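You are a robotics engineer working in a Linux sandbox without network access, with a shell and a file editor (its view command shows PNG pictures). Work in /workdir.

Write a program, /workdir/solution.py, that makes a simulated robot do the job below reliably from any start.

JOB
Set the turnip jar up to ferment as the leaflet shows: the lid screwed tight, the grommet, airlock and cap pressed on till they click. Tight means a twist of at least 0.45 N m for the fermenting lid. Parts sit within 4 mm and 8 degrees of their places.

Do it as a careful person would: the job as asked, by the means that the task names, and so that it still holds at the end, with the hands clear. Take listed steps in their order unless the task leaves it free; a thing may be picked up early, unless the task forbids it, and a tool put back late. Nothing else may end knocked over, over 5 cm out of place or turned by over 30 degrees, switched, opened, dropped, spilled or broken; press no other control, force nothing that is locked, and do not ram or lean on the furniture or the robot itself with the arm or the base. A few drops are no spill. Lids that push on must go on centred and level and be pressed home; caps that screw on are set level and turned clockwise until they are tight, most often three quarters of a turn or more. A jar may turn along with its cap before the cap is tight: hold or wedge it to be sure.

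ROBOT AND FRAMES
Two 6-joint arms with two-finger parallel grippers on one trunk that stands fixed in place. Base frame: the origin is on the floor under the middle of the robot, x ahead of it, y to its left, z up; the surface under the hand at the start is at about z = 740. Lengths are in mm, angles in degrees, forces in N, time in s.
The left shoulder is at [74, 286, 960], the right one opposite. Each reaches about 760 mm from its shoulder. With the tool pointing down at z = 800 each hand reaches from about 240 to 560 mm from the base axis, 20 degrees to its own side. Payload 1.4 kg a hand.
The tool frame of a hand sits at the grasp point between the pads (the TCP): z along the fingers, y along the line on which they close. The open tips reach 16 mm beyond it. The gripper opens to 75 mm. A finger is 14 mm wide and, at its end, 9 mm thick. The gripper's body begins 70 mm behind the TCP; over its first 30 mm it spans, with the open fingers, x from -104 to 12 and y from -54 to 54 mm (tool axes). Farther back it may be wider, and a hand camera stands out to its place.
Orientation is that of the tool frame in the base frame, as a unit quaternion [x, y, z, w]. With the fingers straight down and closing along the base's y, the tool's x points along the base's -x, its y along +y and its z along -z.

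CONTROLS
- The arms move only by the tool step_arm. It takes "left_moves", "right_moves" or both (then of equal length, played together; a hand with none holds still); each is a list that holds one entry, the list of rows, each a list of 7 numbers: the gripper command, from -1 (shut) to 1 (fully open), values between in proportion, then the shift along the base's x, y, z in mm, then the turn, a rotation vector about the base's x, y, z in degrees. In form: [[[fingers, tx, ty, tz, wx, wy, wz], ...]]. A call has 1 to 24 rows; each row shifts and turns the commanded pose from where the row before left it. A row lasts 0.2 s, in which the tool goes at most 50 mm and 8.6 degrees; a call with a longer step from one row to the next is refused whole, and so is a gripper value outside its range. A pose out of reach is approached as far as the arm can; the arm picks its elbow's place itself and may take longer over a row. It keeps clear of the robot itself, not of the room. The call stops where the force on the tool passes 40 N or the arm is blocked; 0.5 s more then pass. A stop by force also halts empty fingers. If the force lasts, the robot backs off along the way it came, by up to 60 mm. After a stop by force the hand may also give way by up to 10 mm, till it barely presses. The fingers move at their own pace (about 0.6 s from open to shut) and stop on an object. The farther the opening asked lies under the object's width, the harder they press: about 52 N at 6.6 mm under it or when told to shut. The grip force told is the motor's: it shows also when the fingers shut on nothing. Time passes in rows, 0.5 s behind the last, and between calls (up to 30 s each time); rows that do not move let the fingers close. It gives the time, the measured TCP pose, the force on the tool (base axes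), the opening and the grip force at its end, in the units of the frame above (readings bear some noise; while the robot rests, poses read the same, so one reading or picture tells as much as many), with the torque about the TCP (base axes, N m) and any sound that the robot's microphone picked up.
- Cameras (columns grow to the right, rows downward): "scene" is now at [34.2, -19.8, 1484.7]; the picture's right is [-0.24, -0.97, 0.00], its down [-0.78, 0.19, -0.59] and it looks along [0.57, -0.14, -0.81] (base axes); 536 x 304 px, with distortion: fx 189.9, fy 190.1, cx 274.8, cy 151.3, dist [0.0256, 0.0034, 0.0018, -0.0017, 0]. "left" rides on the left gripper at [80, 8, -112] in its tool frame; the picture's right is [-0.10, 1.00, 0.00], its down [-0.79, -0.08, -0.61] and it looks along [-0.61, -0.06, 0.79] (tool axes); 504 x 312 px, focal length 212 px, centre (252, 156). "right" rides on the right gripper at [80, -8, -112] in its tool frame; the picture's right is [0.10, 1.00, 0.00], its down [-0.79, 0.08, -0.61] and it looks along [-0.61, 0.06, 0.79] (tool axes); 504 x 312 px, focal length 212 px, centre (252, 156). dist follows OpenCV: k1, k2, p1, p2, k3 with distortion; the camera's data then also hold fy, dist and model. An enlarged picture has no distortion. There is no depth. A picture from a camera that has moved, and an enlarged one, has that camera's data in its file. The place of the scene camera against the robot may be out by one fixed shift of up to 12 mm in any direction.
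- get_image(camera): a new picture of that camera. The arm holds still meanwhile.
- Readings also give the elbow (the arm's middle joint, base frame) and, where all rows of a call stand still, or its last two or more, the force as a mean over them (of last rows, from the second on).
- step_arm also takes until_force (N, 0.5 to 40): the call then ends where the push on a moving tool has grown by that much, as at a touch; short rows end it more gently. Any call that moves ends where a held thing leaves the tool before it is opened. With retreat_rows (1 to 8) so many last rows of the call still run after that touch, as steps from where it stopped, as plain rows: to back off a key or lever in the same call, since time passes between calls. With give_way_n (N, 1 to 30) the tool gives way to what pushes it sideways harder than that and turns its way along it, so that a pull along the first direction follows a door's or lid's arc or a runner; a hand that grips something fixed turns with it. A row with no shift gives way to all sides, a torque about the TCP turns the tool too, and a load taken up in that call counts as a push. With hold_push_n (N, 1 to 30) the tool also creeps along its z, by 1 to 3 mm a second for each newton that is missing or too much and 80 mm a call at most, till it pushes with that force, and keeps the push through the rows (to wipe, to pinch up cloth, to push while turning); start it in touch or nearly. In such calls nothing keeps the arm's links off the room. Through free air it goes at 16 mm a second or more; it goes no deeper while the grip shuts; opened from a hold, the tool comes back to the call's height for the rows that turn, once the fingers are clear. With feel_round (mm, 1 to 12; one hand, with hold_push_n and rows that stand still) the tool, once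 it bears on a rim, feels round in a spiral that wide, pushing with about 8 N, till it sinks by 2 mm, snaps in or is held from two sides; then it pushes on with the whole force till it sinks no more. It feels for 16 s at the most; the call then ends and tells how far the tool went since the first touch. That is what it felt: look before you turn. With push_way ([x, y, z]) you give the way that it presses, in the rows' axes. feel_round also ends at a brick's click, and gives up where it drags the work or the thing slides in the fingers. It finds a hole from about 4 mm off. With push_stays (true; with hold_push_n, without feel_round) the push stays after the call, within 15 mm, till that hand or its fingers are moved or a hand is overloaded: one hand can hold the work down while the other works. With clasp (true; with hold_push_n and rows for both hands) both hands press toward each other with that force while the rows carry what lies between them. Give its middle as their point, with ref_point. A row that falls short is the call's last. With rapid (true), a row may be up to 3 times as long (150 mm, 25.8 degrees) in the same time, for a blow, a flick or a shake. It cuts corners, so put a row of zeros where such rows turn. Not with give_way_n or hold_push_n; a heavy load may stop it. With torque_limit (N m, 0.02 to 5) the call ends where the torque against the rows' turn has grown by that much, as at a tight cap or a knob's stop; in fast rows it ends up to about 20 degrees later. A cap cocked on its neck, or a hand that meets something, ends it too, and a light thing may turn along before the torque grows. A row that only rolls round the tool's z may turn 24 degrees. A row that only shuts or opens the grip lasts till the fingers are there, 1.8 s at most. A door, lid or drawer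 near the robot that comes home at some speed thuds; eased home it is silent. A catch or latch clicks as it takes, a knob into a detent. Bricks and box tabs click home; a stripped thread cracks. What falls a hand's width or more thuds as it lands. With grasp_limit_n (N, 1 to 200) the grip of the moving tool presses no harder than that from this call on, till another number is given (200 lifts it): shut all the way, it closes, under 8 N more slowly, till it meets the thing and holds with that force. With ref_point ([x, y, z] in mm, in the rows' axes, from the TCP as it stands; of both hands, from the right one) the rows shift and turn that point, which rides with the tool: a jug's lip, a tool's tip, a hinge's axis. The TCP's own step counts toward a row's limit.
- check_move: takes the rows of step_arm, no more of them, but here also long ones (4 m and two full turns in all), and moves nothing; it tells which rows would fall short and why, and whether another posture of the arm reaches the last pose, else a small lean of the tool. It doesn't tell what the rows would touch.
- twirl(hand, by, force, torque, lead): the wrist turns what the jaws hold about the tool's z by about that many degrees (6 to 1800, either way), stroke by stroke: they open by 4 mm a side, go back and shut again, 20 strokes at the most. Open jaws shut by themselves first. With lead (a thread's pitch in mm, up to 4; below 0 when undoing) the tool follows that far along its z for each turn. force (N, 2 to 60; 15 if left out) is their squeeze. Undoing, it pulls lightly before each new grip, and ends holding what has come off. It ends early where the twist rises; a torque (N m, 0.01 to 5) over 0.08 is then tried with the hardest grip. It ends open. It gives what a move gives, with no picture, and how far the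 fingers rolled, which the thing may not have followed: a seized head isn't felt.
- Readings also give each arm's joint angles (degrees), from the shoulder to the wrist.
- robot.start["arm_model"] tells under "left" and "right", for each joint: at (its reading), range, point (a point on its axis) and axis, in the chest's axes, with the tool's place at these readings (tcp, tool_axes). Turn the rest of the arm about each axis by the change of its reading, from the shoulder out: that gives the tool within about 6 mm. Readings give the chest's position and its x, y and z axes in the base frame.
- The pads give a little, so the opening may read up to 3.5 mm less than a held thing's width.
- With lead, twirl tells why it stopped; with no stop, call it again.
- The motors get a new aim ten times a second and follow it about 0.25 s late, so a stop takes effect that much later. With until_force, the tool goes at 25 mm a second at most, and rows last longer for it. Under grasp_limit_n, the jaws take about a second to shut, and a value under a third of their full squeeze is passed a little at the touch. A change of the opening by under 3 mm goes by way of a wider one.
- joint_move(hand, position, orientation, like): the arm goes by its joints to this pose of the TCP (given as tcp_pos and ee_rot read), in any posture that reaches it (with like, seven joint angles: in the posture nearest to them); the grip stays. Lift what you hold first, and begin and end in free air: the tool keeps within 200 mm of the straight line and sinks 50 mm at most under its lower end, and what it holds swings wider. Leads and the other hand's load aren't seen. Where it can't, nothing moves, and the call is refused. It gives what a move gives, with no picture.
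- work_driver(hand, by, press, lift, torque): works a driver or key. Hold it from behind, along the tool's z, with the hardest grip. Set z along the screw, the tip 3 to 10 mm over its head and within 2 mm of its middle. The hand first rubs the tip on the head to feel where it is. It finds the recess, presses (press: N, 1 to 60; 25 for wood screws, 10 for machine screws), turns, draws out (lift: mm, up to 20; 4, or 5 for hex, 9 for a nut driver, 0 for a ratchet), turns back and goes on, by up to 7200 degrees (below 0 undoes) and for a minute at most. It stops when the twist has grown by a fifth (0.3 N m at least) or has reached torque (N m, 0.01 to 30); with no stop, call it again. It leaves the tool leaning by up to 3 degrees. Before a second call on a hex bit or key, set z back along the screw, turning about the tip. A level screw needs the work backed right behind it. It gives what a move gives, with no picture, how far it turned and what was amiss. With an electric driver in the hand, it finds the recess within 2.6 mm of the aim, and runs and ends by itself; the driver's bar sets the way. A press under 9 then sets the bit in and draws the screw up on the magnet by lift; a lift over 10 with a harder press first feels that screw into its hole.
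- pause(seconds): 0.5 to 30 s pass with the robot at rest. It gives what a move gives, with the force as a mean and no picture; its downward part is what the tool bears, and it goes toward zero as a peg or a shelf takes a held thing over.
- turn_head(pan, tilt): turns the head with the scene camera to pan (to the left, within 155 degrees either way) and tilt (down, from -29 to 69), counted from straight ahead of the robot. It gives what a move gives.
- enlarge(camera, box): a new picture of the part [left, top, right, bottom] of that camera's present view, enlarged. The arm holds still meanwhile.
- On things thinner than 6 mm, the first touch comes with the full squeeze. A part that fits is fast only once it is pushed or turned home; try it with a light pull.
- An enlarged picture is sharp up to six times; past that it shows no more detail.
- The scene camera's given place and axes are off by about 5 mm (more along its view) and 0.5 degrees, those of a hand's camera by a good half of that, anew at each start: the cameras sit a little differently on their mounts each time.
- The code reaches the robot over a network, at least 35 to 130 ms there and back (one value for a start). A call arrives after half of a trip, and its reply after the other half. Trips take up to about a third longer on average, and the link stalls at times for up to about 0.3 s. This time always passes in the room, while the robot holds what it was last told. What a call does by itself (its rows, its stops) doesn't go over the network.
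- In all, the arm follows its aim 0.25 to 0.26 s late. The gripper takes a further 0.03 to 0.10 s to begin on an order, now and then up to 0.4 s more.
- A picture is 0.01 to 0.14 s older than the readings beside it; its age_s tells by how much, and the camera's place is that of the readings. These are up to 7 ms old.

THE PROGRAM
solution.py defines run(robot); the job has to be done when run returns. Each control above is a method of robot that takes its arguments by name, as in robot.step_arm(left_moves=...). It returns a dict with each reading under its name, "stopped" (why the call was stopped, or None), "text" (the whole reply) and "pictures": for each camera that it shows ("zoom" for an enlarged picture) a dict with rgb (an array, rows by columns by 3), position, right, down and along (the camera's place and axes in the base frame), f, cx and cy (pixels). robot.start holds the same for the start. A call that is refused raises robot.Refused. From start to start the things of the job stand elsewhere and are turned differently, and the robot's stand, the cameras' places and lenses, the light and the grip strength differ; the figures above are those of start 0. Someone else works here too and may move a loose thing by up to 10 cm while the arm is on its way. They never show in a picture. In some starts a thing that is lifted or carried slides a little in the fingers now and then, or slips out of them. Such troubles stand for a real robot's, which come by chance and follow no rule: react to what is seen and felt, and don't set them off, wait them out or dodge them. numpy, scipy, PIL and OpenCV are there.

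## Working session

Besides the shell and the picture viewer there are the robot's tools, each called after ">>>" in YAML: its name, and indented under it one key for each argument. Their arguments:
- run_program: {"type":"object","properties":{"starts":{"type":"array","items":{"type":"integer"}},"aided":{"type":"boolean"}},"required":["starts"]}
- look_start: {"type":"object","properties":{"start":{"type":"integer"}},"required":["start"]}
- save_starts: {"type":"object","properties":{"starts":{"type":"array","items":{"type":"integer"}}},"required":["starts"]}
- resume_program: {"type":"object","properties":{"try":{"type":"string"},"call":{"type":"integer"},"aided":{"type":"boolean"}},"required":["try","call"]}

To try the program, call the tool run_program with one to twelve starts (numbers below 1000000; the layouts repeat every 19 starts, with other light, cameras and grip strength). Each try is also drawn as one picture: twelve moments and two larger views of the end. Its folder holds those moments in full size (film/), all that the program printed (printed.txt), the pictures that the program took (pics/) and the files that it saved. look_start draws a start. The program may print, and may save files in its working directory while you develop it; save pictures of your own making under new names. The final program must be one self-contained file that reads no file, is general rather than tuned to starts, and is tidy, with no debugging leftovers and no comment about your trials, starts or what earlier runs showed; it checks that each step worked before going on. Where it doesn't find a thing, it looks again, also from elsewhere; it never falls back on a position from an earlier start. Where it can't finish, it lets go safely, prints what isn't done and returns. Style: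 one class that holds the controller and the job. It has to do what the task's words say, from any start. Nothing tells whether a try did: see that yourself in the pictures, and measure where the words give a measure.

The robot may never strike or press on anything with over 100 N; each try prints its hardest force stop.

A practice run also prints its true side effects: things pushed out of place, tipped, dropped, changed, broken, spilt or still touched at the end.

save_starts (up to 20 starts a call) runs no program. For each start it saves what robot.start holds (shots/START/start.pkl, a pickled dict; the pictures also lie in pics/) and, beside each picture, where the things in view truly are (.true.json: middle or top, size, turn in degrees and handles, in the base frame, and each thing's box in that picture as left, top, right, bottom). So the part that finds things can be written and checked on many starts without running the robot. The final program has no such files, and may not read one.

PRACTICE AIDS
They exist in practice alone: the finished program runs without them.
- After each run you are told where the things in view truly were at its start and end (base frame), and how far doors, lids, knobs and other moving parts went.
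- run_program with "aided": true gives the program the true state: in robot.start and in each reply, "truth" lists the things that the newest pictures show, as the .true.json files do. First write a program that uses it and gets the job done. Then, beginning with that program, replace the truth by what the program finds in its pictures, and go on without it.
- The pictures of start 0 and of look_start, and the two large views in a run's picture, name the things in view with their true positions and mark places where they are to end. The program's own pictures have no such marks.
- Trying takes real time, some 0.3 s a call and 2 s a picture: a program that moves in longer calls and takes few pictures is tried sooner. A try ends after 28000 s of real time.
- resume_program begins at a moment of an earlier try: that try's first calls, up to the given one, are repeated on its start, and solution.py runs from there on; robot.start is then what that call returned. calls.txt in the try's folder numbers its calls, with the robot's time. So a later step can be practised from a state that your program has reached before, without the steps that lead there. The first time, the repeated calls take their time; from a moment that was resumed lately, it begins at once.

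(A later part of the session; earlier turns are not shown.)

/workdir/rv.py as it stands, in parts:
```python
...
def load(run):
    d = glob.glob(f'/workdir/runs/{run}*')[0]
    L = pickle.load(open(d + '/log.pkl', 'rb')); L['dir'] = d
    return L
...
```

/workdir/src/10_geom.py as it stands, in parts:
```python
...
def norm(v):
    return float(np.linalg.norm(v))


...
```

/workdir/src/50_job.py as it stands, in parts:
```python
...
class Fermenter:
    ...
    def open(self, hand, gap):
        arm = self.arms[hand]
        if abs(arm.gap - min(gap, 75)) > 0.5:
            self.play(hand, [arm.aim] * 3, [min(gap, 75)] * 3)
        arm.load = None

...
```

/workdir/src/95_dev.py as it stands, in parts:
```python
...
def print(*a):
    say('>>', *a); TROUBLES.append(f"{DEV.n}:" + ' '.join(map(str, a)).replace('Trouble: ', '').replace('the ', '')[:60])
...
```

```bash
cd /workdir && for s in 13 11; do echo == $s; grep -n "HEARD\|press_home\|--- step\|STOPPED\|enter\|Trouble" runs/024_start$s/dev.txt | cut -d: -f2- | cut -c1-150 | sed -n '/step 5/,$p' | head -62; done
```

```text
== 13
[256] --- step 5 grommet 455s cpu48
[265] STOPPED stopped in row 6 (left hand): the arm was blocked; the commanded pose is now the measured one
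[266] STOPPED stopped in row 9 (left hand): the arm was blocked; the commanded pose is now the measured one
[280] STOPPED stopped in row 6 (left hand): the arm was blocked; the commanded pose is now the measured one
[281] STOPPED stopped in row 9 (left hand): the arm was blocked; the commanded pose is now the measured one
[295] STOPPED stopped in row 6 (left hand): the arm was blocked; the commanded pose is now the measured one
[296] STOPPED stopped in row 9 (left hand): the arm was blocked; the commanded pose is now the measured one
[310] STOPPED stopped in row 6 (left hand): the arm was blocked; the commanded pose is now the measured one
[311] STOPPED stopped in row 9 (left hand): the arm was blocked; the commanded pose is now the measured one
[325] STOPPED stopped in row 6 (left hand): the arm was blocked; the commanded pose is now the measured one
[326] STOPPED stopped in row 9 (left hand): the arm was blocked; the commanded pose is now the measured one
[342] --- step 5 grommet 665s cpu50
[368] --- step 5 grommet 718s cpu58
[393] enter True [ 0.6 -0.7  2. ] 11.0
[395] HEARD snap [3.4, -1.3, 5.9]
[396] press_home True [ 0.4 -0.3 -0.4] clicks 1 [('gro', 914.0, 0)]
[399] --- step 6 cup 778s cpu62
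[423] enter True [-0.2 -0.2  8. ] 19.0
[425] HEARD snap, pop [2.3, 1.3, 0.8]
[434] press_home True [-0.7 -0.2 -0.1] clicks 1 [('gro', 914.0, 1), ('cup', 940.0, 1)]
[437] --- step 7 bell 849s cpu65
[471] --- step 8 cap 916s cpu71
[493] --- step 8 cap 977s cpu83
[512] STOPPED stopped in row 6 (right hand): the force on the tool passed its limit at 40 N (the readings are from after the stop); the commanded pose
[512] >> Trouble: the right arm stopped: stopped in row 6 (right hand): the force on the tool passed its limit at 40 N (the readings are from after th
[515] --- step 8 cap 1009s cpu89
[549] enter True [-0.6  1.7  5.3] 12.0
[555] HEARD snap [-0.5, 0.7, 11.8]
[556] HEARD pop [3.5, -1.9, 15.9]
[558] STOPPED stopped in row 4 (left hand): the arm was blocked; the commanded pose is now the measured one
[558] HEARD snap [0.6, -0.7, 3.2]
[559] press_home True [0.8 1.1 2.9] clicks 2 [('gro', 914.0, 0), ('cup', 940.0, 1), ('cap', 972.0, 1)]
[562] --- step 9 end 1097s cpu97
[575] HEARD pop [0.2, 0.2, 13.5]
[578] HEARD snap [0.8, -1.7, 1.7]
[578] press_home True [-0.4  0.2 -0.7] clicks 2 [('gro', 914.0, 0), ('cup', 940.0, 1), ('cap', 972.0, 1)]
[580] --- step 9 end 1128s cpu97
[594] HEARD pop [1.4, -1.5, 17.7]
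[596] HEARD snap [3.7, -2.7, 3.4]
[596] press_home True [-1.  -1.  -0.5] clicks 2 [('gro', 914.0, 0), ('cup', 940.0, 1), ('cap', 972.0, 1)]
[598] --- step 9 end 1160s cpu97
[614] press_home False [ 0.1  1.1 -0.9] clicks 2 [('gro', 914.0, 0), ('cup', 940.0, 0), ('cap', 972.0, 0)]
[616] >> Trouble: nothing has clicked
[619] --- step 9 end 1198s cpu98
[642] HEARD pop [-0.8, 0.5, 14.3]
[643] STOPPED stopped in row 4 (left hand): the arm was blocked; the commanded pose is now the measured one
[643] HEARD snap [-1.0, 0.3, 3.6]
[644] press_home True [ 0.2  0.4 -0.9] clicks 2 [('gro', 914.0, 0), ('cup', 940.0, 1), ('cap', 972.0, 1)]
[646] --- step 9 end 1239s cpu102
[661] HEARD pop [-1.2, 1.4, 18.6]
[662] HEARD snap [0.9, -1.5, 3.1]
[662] press_home True [-0.7 -0.2 -0.2] clicks 2 [('gro', 914.0, 0), ('cup', 940.0, 0), ('cap', 972.0, 0)]
[664] --- step 9 end 1270s cpu102
[680] press_home False [-0.2 -0.2 -0.7] clicks 2 [('gro', 914.0, 0), ('cup', 940.0, 0), ('cap', 972.0, 0)]
[682] >> Trouble: nothing has clicked
[685] --- step 9 end 1310s cpu102
[708] HEARD pop [-0.3, -0.2, 16.2]
[710] HEARD snap [-4.0, 3.3, -0.3]
[710] press_home True [-0.5 -0.2 -0.4] clicks 2 [('gro', 914.0, 0), ('cup', 940.0, 1), ('cap', 972.0, 1)]
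[712] --- step 9 end 1352s cpu106
[726] HEARD pop [0.8, 0.3, 16.1]
[728] HEARD snap [1.2, 0.1, 2.2]
== 11
[274] --- step 5 grommet 523s cpu48
[360] --- step 5 grommet 730s cpu50
[381] --- step 5 grommet 770s cpu56
[399] >> Trouble: the fingers do not get down to the lid
[405] --- step 5 grommet 811s cpu60
[433] --- step 5 grommet 870s cpu64
[457] enter True [ 0.7 -0.1  5.6] 11.0
[461] HEARD snap [1.4, 1.0, 8.2]
[462] press_home True [ 0.5 -0.4 -0.2] clicks 1 [('gro', 914.0, 0)]
[465] --- step 6 cup 933s cpu68
[490] enter True [-0.1 -0.2  8.9] 19.0
[492] HEARD snap, pop [0.4, -0.3, 2.8]
[500] STOPPED stopped in row 4 (right hand): the arm was blocked; the commanded pose is now the measured one
[501] press_home True [-0.3 -0.5  0. ] clicks 1 [('gro', 914.0, 1), ('cup', 940.0, 1)]
[504] --- step 7 bell 1008s cpu71
[536] --- step 8 cap 1071s cpu76
[565] enter True [0.3 0.6 5.7] 12.0
[570] HEARD snap [3.5, 2.3, 13.2]
[573] HEARD pop [0.1, 0.2, 18.1]
[574] STOPPED stopped in row 4 (right hand): the arm was blocked; the commanded pose is now the measured one
[574] HEARD snap [0.6, 0.2, 4.2]
[575] press_home True [-0.4  0.1  3.5] clicks 2 [('gro', 914.0, 0), ('cup', 940.0, 1), ('cap', 972.0, 1)]
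[578] --- step 9 end 1154s cpu79
[591] HEARD pop [-0.1, 0.0, 15.9]
[592] STOPPED stopped in row 4 (right hand): the arm was blocked; the commanded pose is now the measured one
[592] HEARD snap [-0.2, 0.7, 3.7]
[593] STOPPED stopped in row 7 (right hand): the arm was blocked; the commanded pose is now the measured one
[593] HEARD pop [0.3, 0.0, 4.2]
[594] press_home True [-0.1  0.8 -1. ] clicks 1 [('gro', 913.0, 0), ('cup', 940.0, 1), ('cap', 972.0, 1)]
[596] --- step 9 end 1188s cpu80
[605] HEARD snap [2.3, 2.7, 6.0]
[611] STOPPED stopped in row 4 (right hand): the arm was blocked; the commanded pose is now the measured one
[611] HEARD pop [1.3, 1.2, 4.0]
[612] press_home True [-1.1  0.9 -0.5] clicks 1 [('gro', 913.0, 0), ('cup', 940.0, 0), ('cap', 972.0, 0)]
[614] --- step 9 end 1221s cpu80
[622] HEARD snap [2.0, 2.2, 6.0]
[627] HEARD pop [-0.5, -0.5, 12.2]
[628] STOPPED stopped in row 4 (right hand): the arm was blocked; the commanded pose is now the measured one
[629] STOPPED stopped in row 7 (right hand): the arm was blocked; the commanded pose is now the measured one
[629] HEARD snap [0.4, 0.2, 4.9]
[630] press_home True [-0.4  1.5  0.3] clicks 2 [('gro', 914.0, 0), ('cup', 940.0, 1), ('cap', 972.0, 1)]
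[632] --- step 9 end 1252s cpu80
[645] HEARD pop [-0.9, 0.4, 12.4]
[646] STOPPED stopped in row 4 (right hand): the arm was blocked; the commanded pose is now the measured one
[646] HEARD snap [-1.1, -0.4, 2.5]
[647] STOPPED stopped in row 8 (right hand): the arm was blocked; the commanded pose is now the measured one
[647] HEARD pop [-0.4, 0.2, 5.2]
[648] HEARD snap [0.1, -0.3, 3.3]
[648] press_home True [-0.9  0.5 -1.3] clicks 2 [('gro', 914.0, 0), ('cup', 940.0, 1), ('cap', 972.0, 2)]
[650] --- step 9 end 1285s cpu81
[663] HEARD pop [-1.0, -0.2, 14.6]
[665] STOPPED stopped in row 4 (right hand): the arm was blocked; the commanded pose is now the measured one
[666] press_home False [-0.8  0.1 -0.7] clicks 1 [('gro', 913.0, 0), ('cup', 940.0, 1), ('cap', 972.0, 1)]
[668] >> Trouble: nothing has clicked
[672] --- step 9 end 1326s cpu81
[690] HEARD snap [2.0, -0.8, 7.3]
[696] HEARD pop [-0.2, 0.9, 19.5]
[697] HEARD snap [1.0, -1.0, 3.2]
[697] press_home True [-0.5  0.3 -0.5] clicks 2 [('gro', 914.0, 0), ('cup', 940.0, 0), ('cap', 972.0, 0)]
[699] --- step 9 end 1367s cpu83
[712] HEARD pop [1.1, 0.0, 13.9]
[715] HEARD snap [0.0, -0.6, 1.9]
```

```bash
cd /workdir && sed -n '/--- step 5 grommet/,$p' runs/024_start7/dev.txt | cut -c1-200 | head -50
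```

```text
[300] --- step 5 grommet 531s cpu73
[304] refit lid sc0.82/1.00 [506.2  53.7 901.7] T0.7 err[1.2 2.7 0.7] T0 y-73 
[305] RAISE grasp RuntimeError('the fingers do not get down to the lid') sc0.82/1.00
[305] >> Trouble: the fingers do not get down to the lid
[308] --- step 5 grommet 551s cpu74
[317] survey gro cup bel cap jar [506.2  53.7 815.3] 162.0
[321] refit lid sc0.81/1.00 [506.5  56.  904.1] T0.2 err[1.5 5.  3.1] T0 y-73 
[323] grasp lid gap 50.9 [-1.4 -0.6 -1.1] [-0.4, 1.4, -0.5]
[326] STOPPED stopped in row 6 (left hand): the arm was blocked; the commanded pose is now the measured one
[327] STOPPED stopped in row 9 (left hand): the arm was blocked; the commanded pose is now the measured one
[332] stroke left first30 span110 tilt40 turned107 [0.2, 0.02, -0.03, 0.16, 0.18] [('jar', 815.0, -17.0), ('lid', 900.0, -178.0)]
[336] refit lid sc0.79/0.99 [506.5  56.6 902.7] T0.2 err[1.5 5.6 2.7] T0 y-178 
[338] grasp lid gap 50.7 [0.6 0.2 1.5] [2.7, -1.7, 1.4]
[341] STOPPED stopped in row 6 (left hand): the arm was blocked; the commanded pose is now the measured one
[342] STOPPED stopped in row 9 (left hand): the arm was blocked; the commanded pose is now the measured one
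[347] stroke left first30 span110 tilt40 turned107 [0.19, 0.02, -0.03, 0.15, 0.14] [('jar', 815.0, -17.0), ('lid', 899.0, 77.0)]
[351] refit lid sc0.81/0.99 [506.2  56.5 901.7] T0.2 err[2.2 5.5 2.7] T0 y77 
[353] grasp lid gap 50.5 [0.8 0.7 1.7] [2.8, -0.7, 0.3]
[356] STOPPED stopped in row 6 (left hand): the arm was blocked; the commanded pose is now the measured one
[357] STOPPED stopped in row 9 (left hand): the arm was blocked; the commanded pose is now the measured one
[362] stroke left first30 span110 tilt40 turned107 [0.16, -0.01, 0.05, 0.15, 0.13] [('jar', 815.0, -17.0), ('lid', 897.0, -30.0)]
[366] refit lid sc0.81/0.98 [506.5  57.1 900.6] T0.2 err[2.5 6.1 3.6] T0 y-30 
[368] grasp lid gap 50.5 [ 0.4 -0.1  2.6] [-0.9, 0.6, -0.8]
[371] STOPPED stopped in row 6 (left hand): the arm was blocked; the commanded pose is now the measured one
[372] STOPPED stopped in row 9 (left hand): the arm was blocked; the commanded pose is now the measured one
[377] stroke left first30 span110 tilt40 turned107 [0.18, 0.03, 0.09, 0.14, 0.15] [('jar', 815.0, -17.0), ('lid', 896.0, -138.0)]
[381] refit lid sc0.79/0.98 [506.2  57.6 899.3] T0.2 err[2.2 6.6 3.3] T0 y-138 
[383] grasp lid gap 51.0 [ 0.4 -0.1  0.3] [1.7, -1.4, -0.3]
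[386] STOPPED stopped in row 6 (left hand): the arm was blocked; the commanded pose is now the measured one
[387] STOPPED stopped in row 9 (left hand): the arm was blocked; the commanded pose is now the measured one
[392] stroke left first30 span110 tilt40 turned108 [0.16, 0.04, 0.07, 0.16, 0.17] [('jar', 815.0, -17.0), ('lid', 895.0, 115.0)]
[396] refit lid sc0.81/0.97 [505.4  56.3 898.1] T0.2 err[1.4 5.3 3.1] T0 y115 
[398] grasp lid gap 50.9 [0.1 0.2 2.6] [-0.3, 0.7, 0.3]
[403] stroke left first30 span110 tilt40 turned21 [0.54] [('jar', 815.0, -25.0), ('lid', 895.0, 94.0)]
[403] --- step 5 grommet 765s cpu79
[412] survey gro cup bel cap jar [505.4  56.3 816.2] 154.0
[412] hold {'cost': 0.0, 'hand': 'left', 'by': 0.0, 'aslant': 0.0, 'tilt': 40.0}
[416] handle gap 12.1 [('jar', 815.0, -26.0), ('lid', 895.0, 93.0)]
[420] refit lid sc0.79/0.88 [502.8  55.8 894.6] T0.6 err[-0.2  3.8 -0.4] T0 y93 
[422] RAISE grasp RuntimeError('the fingers do not get down to the lid') sc0.79/0.88
[422] >> Trouble: the fingers do not get down to the lid
[428] --- step 5 grommet 802s cpu84
[438] survey gro cup bel cap jar [502.8  55.8 812.9] 153.0
[438] hold {'cost': 0.0, 'hand': 'left', 'by': 0.0, 'aslant': 0.0, 'tilt': 40.0}
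[442] handle gap 8.6 [('jar', 815.0, -27.0), ('lid', 895.0, 92.0)]
[446] refit lid sc0.81/0.92 [504.6  55.8 893.9] T0.6 err[-0.4  4.8 -1.1] T0 y92 
[448] RAISE grasp RuntimeError('the fingers do not get down to the lid') sc0.81/0.92
[448] >> Trouble: the fingers do not get down to the lid
[454] --- step 5 grommet 846s cpu88
[464] survey gro cup bel cap jar [526.4  42.6 812.1] 153.0
```

```bash
cd /workdir && grep -h HEARD runs/024*/dev.txt | sed 's/\[[^]]*\]//g' | sort | uniq -c; python - <<'P'
import pickle
for s,rng in ((6,[(331,338),(362,378),(428,442)]),(11,[(490,503)])):
  L=pickle.load(open(f'runs/024_start{s}/log.pkl','rb'))
  for i,(c,k,r) in enumerate(L['log']):
    n=i+1
    if any(a<=n<=b for a,b in rng):
        T=[(t['name'].split()[-1][:3],*t['centre'],t['tilt']) for t in r.get('truth') or [] if any(w in t['name'] for w in ('grommet','cup','cap')) and t['centre'][2]>880]
        print(n,c[:4],r.get('heard') or '',r.get('right_force'),r.get('right_moment'),' '.join('%s %d,%d,%d T%d'%t for t in T))
P
```

```text
     44  HEARD pop 
      1  HEARD pop, snap 
     50  HEARD snap 
      3  HEARD snap, pop 
331 step  [0.1, 0.3, -0.5] [0.01, 0.03, -0.01] gro 415,10,916 T1
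332 step  [2.5, 2.2, 1.7] [-0.04, 0.04, -0.03] gro 414,10,915 T1
333 step  [0.3, 0.3, 1.8] [0.01, -0.02, -0.01] gro 414,10,915 T1
334 step snap [2.5, 0.8, 5.6] [0.13, 0.12, 0.05] gro 414,10,914 T0
335 step  [-2.0, -2.0, -2.2] [0.13, 0.03, 0.01] gro 414,10,914 T0
336 step  [-3.1, -1.6, -1.1] [0.07, -0.04, -0.01] gro 415,10,914 T0
337 step  [-0.8, -0.7, -2.9] [0.05, -0.08, 0.0] gro 415,10,914 T0
338 enla  None None gro 415,10,914 T0
362 step  [-1.3, -0.4, 0.4] [0.04, -0.03, -0.05] gro 415,10,914 T0 cup 414,10,951 T1
363 step  [-2.5, -2.9, -1.1] [0.01, 0.0, 0.0] gro 415,10,914 T0 cup 414,10,947 T1
364 step  [3.3, 1.8, 2.1] [-0.02, 0.06, 0.0] gro 414,10,914 T0 cup 414,10,944 T1
365 step  [0.4, 1.7, 1.9] [-0.04, 0.01, -0.01] gro 414,10,914 T0 cup 414,9,942 T1
366 step snap, pop [0.5, 0.8, 6.7] [-0.01, 0.02, -0.01] gro 414,9,914 T1 cup 414,10,940 T1
367 step  [-0.1, 0.3, 7.8] [0.01, 0.08, -0.01] gro 414,9,914 T1 cup 414,10,940 T1
368 step  [1.4, 1.4, 10.5] [0.03, 0.02, -0.03] gro 414,9,914 T1 cup 414,10,940 T1
369 step  [-0.9, -0.2, 10.7] [0.1, 0.01, 0.0] gro 414,10,914 T1 cup 414,10,940 T1
370 step  [-1.4, -0.9, 14.2] [0.09, 0.03, 0.0] gro 414,10,914 T1 cup 414,10,940 T1
371 step  [-0.4, -0.5, 18.4] [0.09, 0.02, -0.02] gro 414,10,914 T1 cup 414,10,940 T1
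372 step  [-0.9, -0.1, 20.8] [0.15, 0.03, -0.02] gro 414,10,914 T1 cup 414,10,940 T1
373 step  [-0.2, -1.2, -0.5] [0.01, -0.02, -0.02] gro 414,10,914 T1 cup 414,10,940 T1
374 step  [-0.6, -1.3, -0.6] [0.06, -0.07, -0.03] gro 414,10,913 T0 cup 414,10,940 T0
375 step  [-3.8, -3.3, -2.7] [0.05, -0.03, -0.01] gro 414,10,913 T0 cup 414,10,940 T0
376 enla  None None gro 414,10,913 T0 cup 414,10,940 T0
377 step  [2.6, 1.3, 3.6] [-0.06, -0.1, -0.03] gro 414,10,913 T0 cup 414,10,940 T0
378 enla  None None gro 414,10,913 T0 cup 414,10,940 T0
428 step  [0.1, -0.8, -0.8] [-0.02, -0.02, 0.02] gro 414,9,914 T1 cup 414,9,940 T1 cap 413,9,974 T1
429 step  [-0.3, -0.8, 1.0] [0.0, -0.02, 0.01] gro 414,9,914 T1 cup 414,9,940 T1 cap 413,9,973 T1
430 step  [0.6, 1.3, 4.2] [-0.02, 0.04, 0.0] gro 414,9,914 T1 cup 414,9,940 T1 cap 413,9,973 T1
431 step  [1.4, 1.0, 5.9] [-0.04, 0.03, -0.02] gro 414,9,914 T1 cup 414,9,940 T1 cap 414,9,973 T1
432 step  [2.7, 1.6, 9.9] [0.02, 0.08, 0.03] gro 414,9,913 T0 cup 414,9,940 T0 cap 414,9,973 T1
433 step  [-1.0, -2.0, 9.2] [0.05, -0.03, -0.03] gro 414,9,913 T0 cup 414,9,940 T0 cap 414,9,973 T1
434 step snap [2.1, 1.9, 14.1] [-0.02, 0.02, 0.03] gro 414,9,913 T0 cup 414,9,940 T0 cap 414,9,972 T1
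435 step pop, snap [0.3, 0.1, 14.7] [0.03, 0.01, 0.04] gro 414,10,914 T0 cup 414,9,940 T1 cap 414,9,972 T1
436 step pop [2.0, 1.7, 17.9] [0.01, -0.01, -0.03] gro 414,9,913 T0 cup 414,9,940 T1 cap 414,9,972 T1
437 step  [0.1, -1.0, 20.8] [0.1, -0.01, 0.0] gro 414,10,913 T0 cup 414,9,940 T0 cap 414,9,972 T1
438 step snap [4.6, 3.4, 3.5] [0.0, 0.04, 0.02] gro 414,10,914 T0 cup 414,9,940 T1 cap 414,9,972 T1
439 step  [3.7, 3.4, 1.7] [0.03, -0.03, -0.02] gro 414,10,914 T0 cup 414,9,940 T0 cap 414,9,972 T0
440 step  [-6.9, -5.5, -4.6] [0.05, -0.06, 0.06] gro 414,10,914 T0 cup 414,9,940 T0 cap 414,9,972 T0
441 enla  None None gro 414,10,914 T0 cup 414,9,940 T0 cap 414,9,972 T0
442 step  [-5.0, -5.8, -4.5] [0.09, -0.03, 0.02] gro 414,10,914 T0 cup 414,9,940 T0 cap 414,9,972 T0
490 step  [0.9, 0.4, 0.5] [-0.04, 0.0, 0.05] gro 454,90,914 T0 cup 454,90,948 T1
491 step  [0.4, -0.8, -0.5] [-0.02, 0.0, 0.0] gro 454,90,914 T0 cup 454,90,943 T1
492 step snap, pop [0.4, -0.3, 2.8] [0.0, 0.01, 0.0] gro 454,90,914 T1 cup 454,90,940 T1
493 step  [0.3, -1.7, 2.8] [0.01, 0.01, 0.03] gro 454,90,914 T1 cup 454,90,940 T1
494 step  [1.6, 2.4, 7.8] [0.01, 0.11, -0.03] gro 454,90,914 T1 cup 454,90,940 T1
495 step  [-0.7, 0.6, 8.1] [0.06, 0.08, 0.01] gro 454,90,914 T1 cup 454,90,940 T1
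496 step  [-2.4, -2.1, 7.7] [0.11, 0.0, -0.01] gro 454,90,914 T1 cup 454,90,940 T1
497 step  [0.2, 0.4, 11.2] [0.1, 0.03, 0.0] gro 454,90,914 T1 cup 454,90,940 T1
498 step  [1.2, 2.2, 16.1] [0.08, 0.12, -0.03] gro 454,90,914 T1 cup 454,90,940 T1
499 step  [-2.5, -2.6, 16.1] [0.19, 0.01, 0.05] gro 454,90,914 T1 cup 454,90,940 T1
500 step  [1.1, 1.3, 3.8] [-0.07, 0.06, -0.01] gro 454,90,914 T1 cup 454,90,940 T1
501 step  [1.0, 1.2, 2.7] [-0.01, 0.0, 0.04] gro 454,90,914 T1 cup 454,90,940 T1
502 step  [1.6, 1.0, 1.3] [-0.01, -0.05, -0.01] gro 454,90,913 T0 cup 454,90,940 T0
503 step  [-7.2, -6.7, -4.1] [0.07, -0.06, -0.02] gro 454,90,913 T0 cup 454,90,940 T0
```

```bash
cd /workdir && python - <<'P'
import pickle
for s,rng in ((11,[(590,606),(661,670),(686,699)]),):
  L=pickle.load(open(f'runs/024_start{s}/log.pkl','rb'))
  for i,(c,k,r) in enumerate(L['log']):
    n=i+1
    if any(a<=n<=b for a,b in rng) and c=='step_arm':
        T=[(t['name'].split()[-1][:3],*t['centre'],t['tilt']) for t in r.get('truth') or [] if any(w in t['name'] for w in ('grommet','cup','cap','lid')) and t['centre'][2]>880]
        print(n,r.get('heard') or '',r.get('right_force'),r['right_finger_gap'],' '.join('%s %d,%d,%d T%d'%t for t in T))
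P
```

```text
590  [0.3, 1.1, 11.1] 40.8 lid 454,90,895 T0 gro 454,90,914 T0 cup 454,90,940 T1 cap 453,90,972 T1
591 pop [-0.1, 0.0, 15.9] 40.8 lid 454,90,895 T0 gro 454,90,913 T0 cup 454,90,940 T1 cap 453,90,972 T1
592 snap [-0.2, 0.7, 3.7] 40.8 lid 454,90,895 T0 gro 454,90,914 T0 cup 454,90,940 T1 cap 453,90,972 T1
593 pop [0.3, 0.0, 4.2] 40.8 lid 454,90,895 T0 gro 454,90,914 T0 cup 454,90,940 T1 cap 454,90,972 T1
594  [0.3, 0.6, 2.9] 40.8 lid 454,90,895 T0 gro 454,90,913 T0 cup 454,90,940 T1 cap 454,90,972 T1
595  [0.1, 1.1, 3.1] 56.1 lid 454,90,895 T0 gro 454,90,913 T0 cup 454,90,940 T0 cap 454,90,972 T0
596  [-6.0, -6.4, -3.6] 56.1 lid 454,90,895 T0 gro 454,90,913 T0 cup 454,90,940 T0 cap 454,90,972 T0
597  [2.0, 0.9, 0.7] 61.9 lid 454,90,895 T0 gro 454,90,913 T0 cup 454,90,940 T0 cap 454,90,972 T0
598  [-1.4, -1.7, -0.8] 61.9 lid 454,90,895 T0 gro 454,90,913 T0 cup 454,90,940 T0 cap 454,90,972 T0
599  [1.7, 0.0, 0.4] 61.9 lid 454,90,895 T0 gro 454,90,913 T0 cup 454,90,940 T0 cap 454,90,972 T0
601  [-2.2, -2.3, -2.4] 61.9 lid 454,90,895 T0 gro 454,90,913 T0 cup 454,90,940 T0 cap 454,90,972 T0
602  [-1.8, -1.5, -0.1] 41.0 lid 454,90,895 T0 gro 454,90,913 T0 cup 454,90,940 T0 cap 454,90,972 T0
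603  [-0.6, -0.7, -0.1] 41.0 lid 454,90,895 T0 gro 454,90,913 T0 cup 454,90,940 T0 cap 454,90,972 T0
604  [0.0, 0.5, 2.1] 41.0 lid 454,90,895 T0 gro 454,90,913 T0 cup 454,90,940 T0 cap 454,90,972 T0
605 snap [2.3, 2.7, 6.0] 41.0 lid 454,90,895 T0 gro 454,90,914 T0 cup 454,90,940 T0 cap 454,90,972 T0
606  [2.9, 2.8, 6.7] 41.0 lid 454,90,895 T0 gro 454,90,914 T0 cup 454,90,940 T0 cap 454,90,972 T0
661  [0.9, 0.8, 9.1] 41.0 lid 454,90,895 T0 gro 454,90,914 T0 cup 454,90,940 T1 cap 453,90,972 T1
662  [-1.8, -0.8, 10.0] 41.0 lid 454,90,895 T0 gro 454,90,914 T0 cup 454,90,940 T1 cap 453,90,972 T1
663 pop [-1.0, -0.2, 14.6] 41.0 lid 454,90,895 T0 gro 454,90,913 T0 cup 454,90,940 T1 cap 453,90,972 T1
664  [0.7, -0.2, 16.2] 41.0 lid 454,90,895 T0 gro 454,90,913 T0 cup 454,90,940 T1 cap 453,90,972 T1
665  [1.0, 0.3, 5.0] 41.0 lid 454,90,895 T0 gro 454,90,913 T0 cup 454,90,940 T1 cap 453,90,972 T1
666  [1.1, 1.1, 3.1] 41.0 lid 454,90,895 T0 gro 454,90,913 T0 cup 454,90,940 T1 cap 453,90,972 T1
667  [1.0, 1.0, 0.8] 56.1 lid 454,90,895 T0 gro 454,90,913 T0 cup 454,90,940 T0 cap 454,90,972 T0
668  [-5.7, -5.4, -3.3] 56.1 lid 454,90,895 T0 gro 454,90,913 T0 cup 454,90,940 T0 cap 454,90,972 T0
669  [1.8, 1.6, 1.1] 56.1 lid 454,90,895 T0 gro 454,90,913 T0 cup 454,90,940 T0 cap 454,90,972 T0
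670  [1.4, 1.5, 1.1] 69.9 lid 454,90,895 T0 gro 454,90,913 T0 cup 454,90,940 T0 cap 454,90,972 T0
686  [1.6, 0.1, 1.9] 69.9 lid 454,90,895 T0 gro 454,90,913 T0 cup 454,90,940 T0 cap 454,90,972 T0
687  [2.2, 0.5, 2.2] 69.9 lid 454,90,895 T0 gro 454,90,913 T0 cup 454,89,940 T0 cap 454,89,972 T0
688  [1.8, 1.0, 3.1] 69.9 lid 454,90,895 T0 gro 454,90,913 T0 cup 454,90,940 T0 cap 454,89,972 T0
689  [1.3, 0.0, 2.3] 69.9 lid 454,90,895 T0 gro 454,90,913 T0 cup 454,90,940 T0 cap 454,89,972 T0
690 snap [1.6, 0.5, 1.7] 69.9 lid 454,90,895 T0 gro 454,90,914 T0 cup 454,90,940 T0 cap 454,90,972 T0
691  [1.7, 0.2, 2.9] 69.9 lid 454,90,895 T0 gro 454,90,914 T0 cup 454,90,940 T0 cap 454,90,972 T0
692  [0.8, 0.9, 1.1] 69.9 lid 454,90,895 T0 gro 454,90,914 T0 cup 454,90,940 T0 cap 454,90,972 T0
693  [1.7, 0.4, 1.7] 69.9 lid 454,90,895 T0 gro 454,90,914 T0 cup 454,90,940 T0 cap 454,90,972 T0
694  [1.8, 0.2, 1.3] 69.9 lid 454,90,895 T0 gro 454,90,914 T0 cup 454,90,940 T0 cap 454,90,972 T0
695  [1.4, 0.3, 2.6] 69.9 lid 454,90,895 T0 gro 454,90,914 T0 cup 454,90,940 T0 cap 454,90,972 T0
696 pop [1.0, -0.1, 2.7] 69.9 lid 454,90,895 T0 gro 454,90,913 T0 cup 454,90,940 T0 cap 454,90,972 T0
697 snap [2.5, 0.0, 1.6] 69.9 lid 454,90,895 T0 gro 454,90,914 T0 cup 454,90,940 T0 cap 454,90,972 T0
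698  [1.7, 0.4, 1.1] 69.9 lid 454,90,895 T0 gro 454,90,914 T0 cup 454,90,940 T0 cap 454,90,972 T0
699  [1.7, 0.7, 2.2] 69.9 lid 454,90,895 T0 gro 454,90,914 T0 cup 454,90,940 T0 cap 454,90,972 T0
```

```bash
cd /workdir && cat > tmp/blk.py <<'P'
import sys, pickle, numpy as np
from scipy.spatial.transform import Rotation as R
np.set_printoptions(precision=1, suppress=True, linewidth=200)
rows=[]
for run in sys.argv[1:]:
    L=pickle.load(open(f'runs/{run}/log.pkl','rb'))['log']
    cmd={}
    for i,(c,k,r) in enumerate(L):
        if c!='step_arm': continue
        for h in('left','right'):
            if h+'_moves' not in k: continue
            mv=np.array(k[h+'_moves'][0]); p=np.array(r[h+'_tcp_pos']); q=R.from_quat(r[h+'_ee_rot'])
            if h not in cmd: cmd[h]=(p,q); continue
            cp,cq=cmd[h]; st=r['stopped']
            n=int(st.split('row ')[1].split()[0]) if st else len(mv)
            for m in mv[:n]: cp=cp+m[1:4]; cq=R.from_rotvec(np.radians(m[4:]))*cq
            d=np.linalg.norm(cp-p); a=np.degrees((cq*q.inv()).magnitude())
            if st or d>45: rows.append((run[-3:],i+1,h[0],'B' if st else '-',n,len(mv),round(d),round(a),cp-p))
            cmd[h]=(p,q) if st else (cp,cq)
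B=[r for r in rows if r[3]=='B']; N=[r for r in rows if r[3]!='B']
for r in B[::3]: print(*r)
print('not blocked, largest');
for r in sorted(N,key=lambda r:-r[6])[:12]: print(*r)
P
python tmp/blk.py 024_start6 024_start7 024_start11 024_start13
```

```text
rt7 326 l B 6 6 141 28 [-94.7  51.2 -90.3]
rt7 342 l B 9 9 141 28 [-88.9  52.5 -96.3]
rt7 371 l B 6 6 133 26 [-88.3  47.5 -86.8]
rt7 387 l B 9 9 142 28 [-90.3  53.5 -96. ]
rt7 577 r B 4 4 143 28 [ -61.9  -47.  -119.4]
rt7 580 r B 4 4 158 31 [ -75.2  -50.9 -129.7]
rt7 583 r B 4 4 162 31 [ -74.1  -55.3 -133.3]
rt7 586 r B 5 5 165 29 [ -74.8  -59.7 -134.5]
t11 574 r B 4 4 137 27 [ -54.   -59.3 -111.1]
t11 611 r B 4 4 144 29 [ -65.6  -69.5 -107.5]
t11 646 r B 4 4 117 23 [-50.2 -54.6 -90.4]
t13 265 l B 6 6 146 29 [-93.1  55.5 -98.4]
t13 281 l B 9 9 147 28 [ -86.5   59.7 -103.1]
t13 310 l B 6 6 137 27 [-84.2  53.1 -94.1]
t13 326 l B 9 9 149 28 [ -87.5   61.4 -104. ]
t13 643 l B 4 4 127 27 [-72.2  47.4 -92.6]
not blocked, largest
rt7 548 r - 17 17 319 11 [  11.    62.2 -312.8]
rt7 547 r - 24 24 318 11 [   9.    68.8 -310.2]
rt7 521 r - 24 24 308 9 [   3.8   64.2 -300.9]
rt7 552 r - 3 3 308 11 [   8.1   61.  -301.6]
rt7 553 r - 3 3 307 11 [   9.7   62.4 -300.4]
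rt7 573 r - 24 24 297 11 [  10.9   62.5 -290.2]
rt7 522 r - 8 8 295 8 [   5.1   62.4 -288.8]
rt7 554 r - 12 12 294 11 [  13.7   63.3 -286.7]
rt7 556 r - 18 18 288 9 [   7.7   60.4 -281. ]
rt7 569 r - 3 3 286 9 [   9.    62.  -279.5]
rt7 570 r - 19 19 286 11 [  18.5   70.4 -276.7]
rt7 571 r - 16 16 279 10 [  14.7   63.7 -270.9]
```

```bash
cd /workdir && sed -n '/^\[471\]/,/^\[549\]/p' runs/024_start13/dev.txt | cut -c1-200; grep -n "" runs/024_start11/dev.txt | sed -n '/step 3 gasket/,/step 4/p' | cut -d: -f2- | cut -c1-200
```

```text
[471] refit cup sc0.83/0.68 [487.5   9.3 938.4] T1.6 err[ 1.5  2.3 -1.6] T0 y-174 
[471] confirm bell sc0.85/0.83 off [ 2.1  1.3 -2.6] [489.4  10.3 948.1] T0.8 err[ 3.4  3.3 -2.9] T0 y16 high sc0.32/1.00 [ 1.7  0.9 30.9]
[471] --- step 8 cap 916s cpu71
[477] inspect cap sc1.00/1.00 [579.2  -6.4 746.6] T0.0 err[-0.8  1.6 -0.4] T0 y-76
[477] pick cap hd-90 right L2 a0 r0 tilt-30 cost12.3 to hd10 STOPOVER [ 304.5 -168.   747. ] [0. 0. 1.]
[481] inspect cap sc0.99/1.00 [579.3  -7.2 746.6] T0.0 err[-0.7  0.8 -0.4] T0 y-76
[484] grasp cap gap 40.8 [2.2 1.  5.5] [5.9, 1.2, 2.0]
[486] load sc0.97/0.79 n1 gap 41.1 [-2.7  1.4 13.9] phi-30 [572.4 -10.1 758.8] T4.6 err[-0.6  0.9  0.8] T3 y-76
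[486] onward right L2 a0 r0 tilt-30 cost9.6 to hd10 STOPOVER [ 304.5 -168.   747. ] [0. 0. 1.]
[489] load sc0.99/0.77 n1 gap 41.1 [-3.3  0.7 15.2] phi-31 [ 306.1 -170.7  774.2] T2.5 err[-7.9  1.3  1.2] T2 y25
[493] --- step 8 cap 977s cpu83
[504] survey cap jar [485.8  11.4 812.6] 81.0
[507] inspect cap sc0.79/1.00 [ 306.7 -165.8  746.9] T179.4 err[-4.3  3.2 -0.1] T0 y24
[507] pick cap hd40 right L2 a0 r0 tilt-135 cost18.6 to hd-128 STOPOVER [ 495.5 -288.   769. ] [0. 1. 0.]
[511] inspect cap sc0.72/1.00 [ 307.6 -165.5  748.4] T178.9 err[-3.4  3.5  1.4] T0 y24
[512] STOPPED stopped in row 6 (right hand): the force on the tool passed its limit at 40 N (the readings are from after the stop); the commanded pose is now the me
[512] RAISE grasp RuntimeError('the right arm stopped: stopped in row 6 (right hand): the force on the tool passed its limit at 40 N (the readings are from after the st sc0.72/1.00
[512] >> Trouble: the right arm stopped: stopped in row 6 (right hand): the force on the tool passed its limit at 40 N (the readings are from after the stop); the commanded pose is now the measured on
[515] --- step 8 cap 1009s cpu89
[524] survey cap_T179 jar [485.8  11.4 812.6] 81.0
[528] inspect cap sc0.93/1.00 [ 308.1 -169.2  747.3] T0.0 err[-2.9 -0.2  0.3] T0 y24
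[528] pick cap hd-40 left L2 a0 r0 tilt35 cost0.7 to hd-30 
[533] inspect cap sc0.92/1.00 [ 309.1 -168.4  747.4] T0.0 err[-1.9  0.6  0.4] T0 y24
[536] grasp cap gap 40.7 [-0.  -1.9  1.2] [-1.2, 1.1, 0.3]
[538] load sc0.91/0.68 n1 gap 40.7 [ 4.  -0.4  9.1] phi35 [ 303.7 -161.5  771.2] T2.2 err[-2.3  0.5  2.2] T2 y24
[538] onward left L2 a0 r0 tilt35 cost0.3 to hd-30 
[541] sight lid sc0.84/0.78 [485.5  10.6 895. ] T0.3 err[-0.5  3.6 -0. ] T0 y95
[544] load sc0.85/0.69 n1 gap 40.7 [ 3.9 -0.4  9.6] phi35 [486.6   6.3 987.2] T1.4 err[-0.4  1.3  0.2] T2 y34
[545] refit cup sc0.73/0.76 [484.5   8.7 939.2] T0.5 err[-1.5  1.7 -0.8] T0 y-174 
[549]   lean 3.0 2.5 [-0.6  1.7 -1.7] [0.8, -0.2, 1.8] [483.8  10.7 973.8] T0.3 err[-0.2  2.7 -1.2] T0 y34
[169] --- step 3 gasket 319s cpu36
[170] vantage left [458.5 130.3 936.1]
[171] sight jar sc0.69/0.82 [453.2  91.5 816.4] T1.2 err[-1.7  0.4  1.4] T0 y169
[172] refit jar sc0.83/0.72 [451.3  89.6 816.6] T1.8 err[-3.5 -1.5  1.6] T0 y169 
[172] refit follower sc0.99/1.00 [450.6  90.  865.8] T1.1 err[-2.4 -0.   3.8] T0 y66 [-0.7  0.4]
[172] --- step 3 gasket 321s cpu37
[178] inspect gasket sc0.89/1.00 [479.9 259.6 758.7] T0.2 err[-1.1 -0.4 -2.3] T0 y-90
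[178] pick gasket hd-10 left L3 a-40 r0 tilt30 cost-0.7 to hd-30 
[182] inspect gasket sc0.92/0.96 [478.  259.8 759.3] T0.3 err[-3.  -0.2 -1.7] T0 y-90
[185] grasp gasket gap 9.6 [ 1.5 -0.6  2.9] [1.2, -0.5, -0.6]
[187] load sc0.94/0.84 n1 gap 9.6 [ 1.7 39.7 13.9] phi31 [474.2 260.4 790.7] T3.7 err[-2.8  0.4 -1.3] T4 y-95
[187] onward left L3 a-40 r0 tilt30 cost1.1 to hd-30 
[189] sight jar sc0.72/0.76 [451.8  87.9 814. ] T0.6 err[-3.1 -3.2 -1. ] T0 y169
[192] load sc0.95/0.84 n1 gap 9.5 [ 1.6 39.6 13.9] phi31 [453.8  88.1 904.3] T0.5 err[-1.2  0.1 -1.7] T1 y-115
[193] refit jar sc0.80/0.53 [453.4  89.6 813.3] T0.7 err[-1.5 -1.5 -1.7] T0 y169 
[196]   lean 3.0 2.5 [-1.4  0.1  0.3] [0.3, 0.1, 0.9] [451.9  89.6 893.1] T0.1 err[-1.1  0.6 -1.9] T0 y-115
[197]   lean 3.0 4.5 [-1.4  0.2  0.9] [0.6, -0.2, 1.7] [451.9  89.7 892.9] T0.3 err[-1.1  0.7 -2.1] T0 y-115
[197] enter False [-1.4  0.2  6.8] 7.5
[199]   lean 4.0  [-1.7  0.2  6. ] [-1.5, 1.4, 2.8] [451.8  89.6 892.1] T0.9 err[-1.2  0.6 -2.9] T1 y-115
[203] refit jar sc0.62/0.19 [453.5  90.1 813.7] T0.3 err[-1.4 -1.  -1.3] T0 y169 
[203] RAISE confirm RuntimeError('the gasket has not gone home') sc0.90/0.99
[203] >> Trouble: the gasket has not gone home
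[206] --- step 3 gasket 393s cpu40
[215] survey gas lid gro cup bel cap jar [453.5  90.1 813.7] 12.0
[218] inspect gasket sc0.93/1.00 [453.7  86.  892.7] T5.4 err[-0.3 -4.   0.7] T5 y-115
[218] pick gasket hd30 right L3 a-40 r0 tilt35 cost-1.4 to hd40 
[222] inspect gasket sc0.93/0.97 [453.7  84.6 893.3] T5.4 err[-0.3 -5.4  1.3] T5 y-115
[225] grasp gasket gap 10.0 [-0.  -0.4 -3.3] [-1.4, -1.5, 0.4]
[227] load sc0.94/0.81 n1 gap 10.0 [ 0.9 39.8  8. ] phi34 [454.9  84.5 947.2] T3.9 err[ 0.9 -5.5  1.2] T3 y-113
[227] onward right L3 a-40 r0 tilt35 cost0.4 to hd40 
[229] sight jar sc0.76/0.68 [455.   86.1 818.7] T1.1 err[ 0.1 -5.   3.7] T0 y169
[232] load sc0.94/0.80 n1 gap 10.0 [ 0.6 39.7  7.9] phi34 [454.9  84.4 905.6] T0.1 err[-0.1 -5.6  1.6] T1 y-103
[233] refit jar sc0.59/0.58 [453.9  86.1 816.9] T1.1 err[-1.  -5.   1.9] T0 y169 
[236]   lean 3.0 2.5 [-2.8 -3.5 -3.1] [-1.4, -2.0, 0.0] [451.1  82.5 895.4] T1.2 err[-0.9 -5.5  0.4] T1 y-103
[237]   lean 3.0 4.5 [-2.8 -2.9  0.6] [0.5, 0.4, 3.5] [451.   83.  895.1] T1.3 err[-1.  -5.   0.1] T1 y-103
[237] enter False [-2.8 -2.9  5.3] 7.5
[239]   lean 4.0  [-0.4 -1.2 -1.1] [0.3, -0.5, 3.0] [453.6  84.9 888.5] T0.6 err[-1.4 -5.1 -0.5] T1 y-103
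[243] refit jar sc0.53/0.17 [453.8  86.1 817.5] T0.2 err[-1.1 -5.   2.5] T0 y169 
[243] confirm gasket sc0.92/0.99 off [ 0.3 -0.5 -0.4] [454.   85.6 890.1] T1.2 err[-1.  -4.4  2.1] T0 y-103 high sc0.92/0.99 [ 0.3 -0.5 -0.4]
[243] --- step 4 lid 461s cpu45
```

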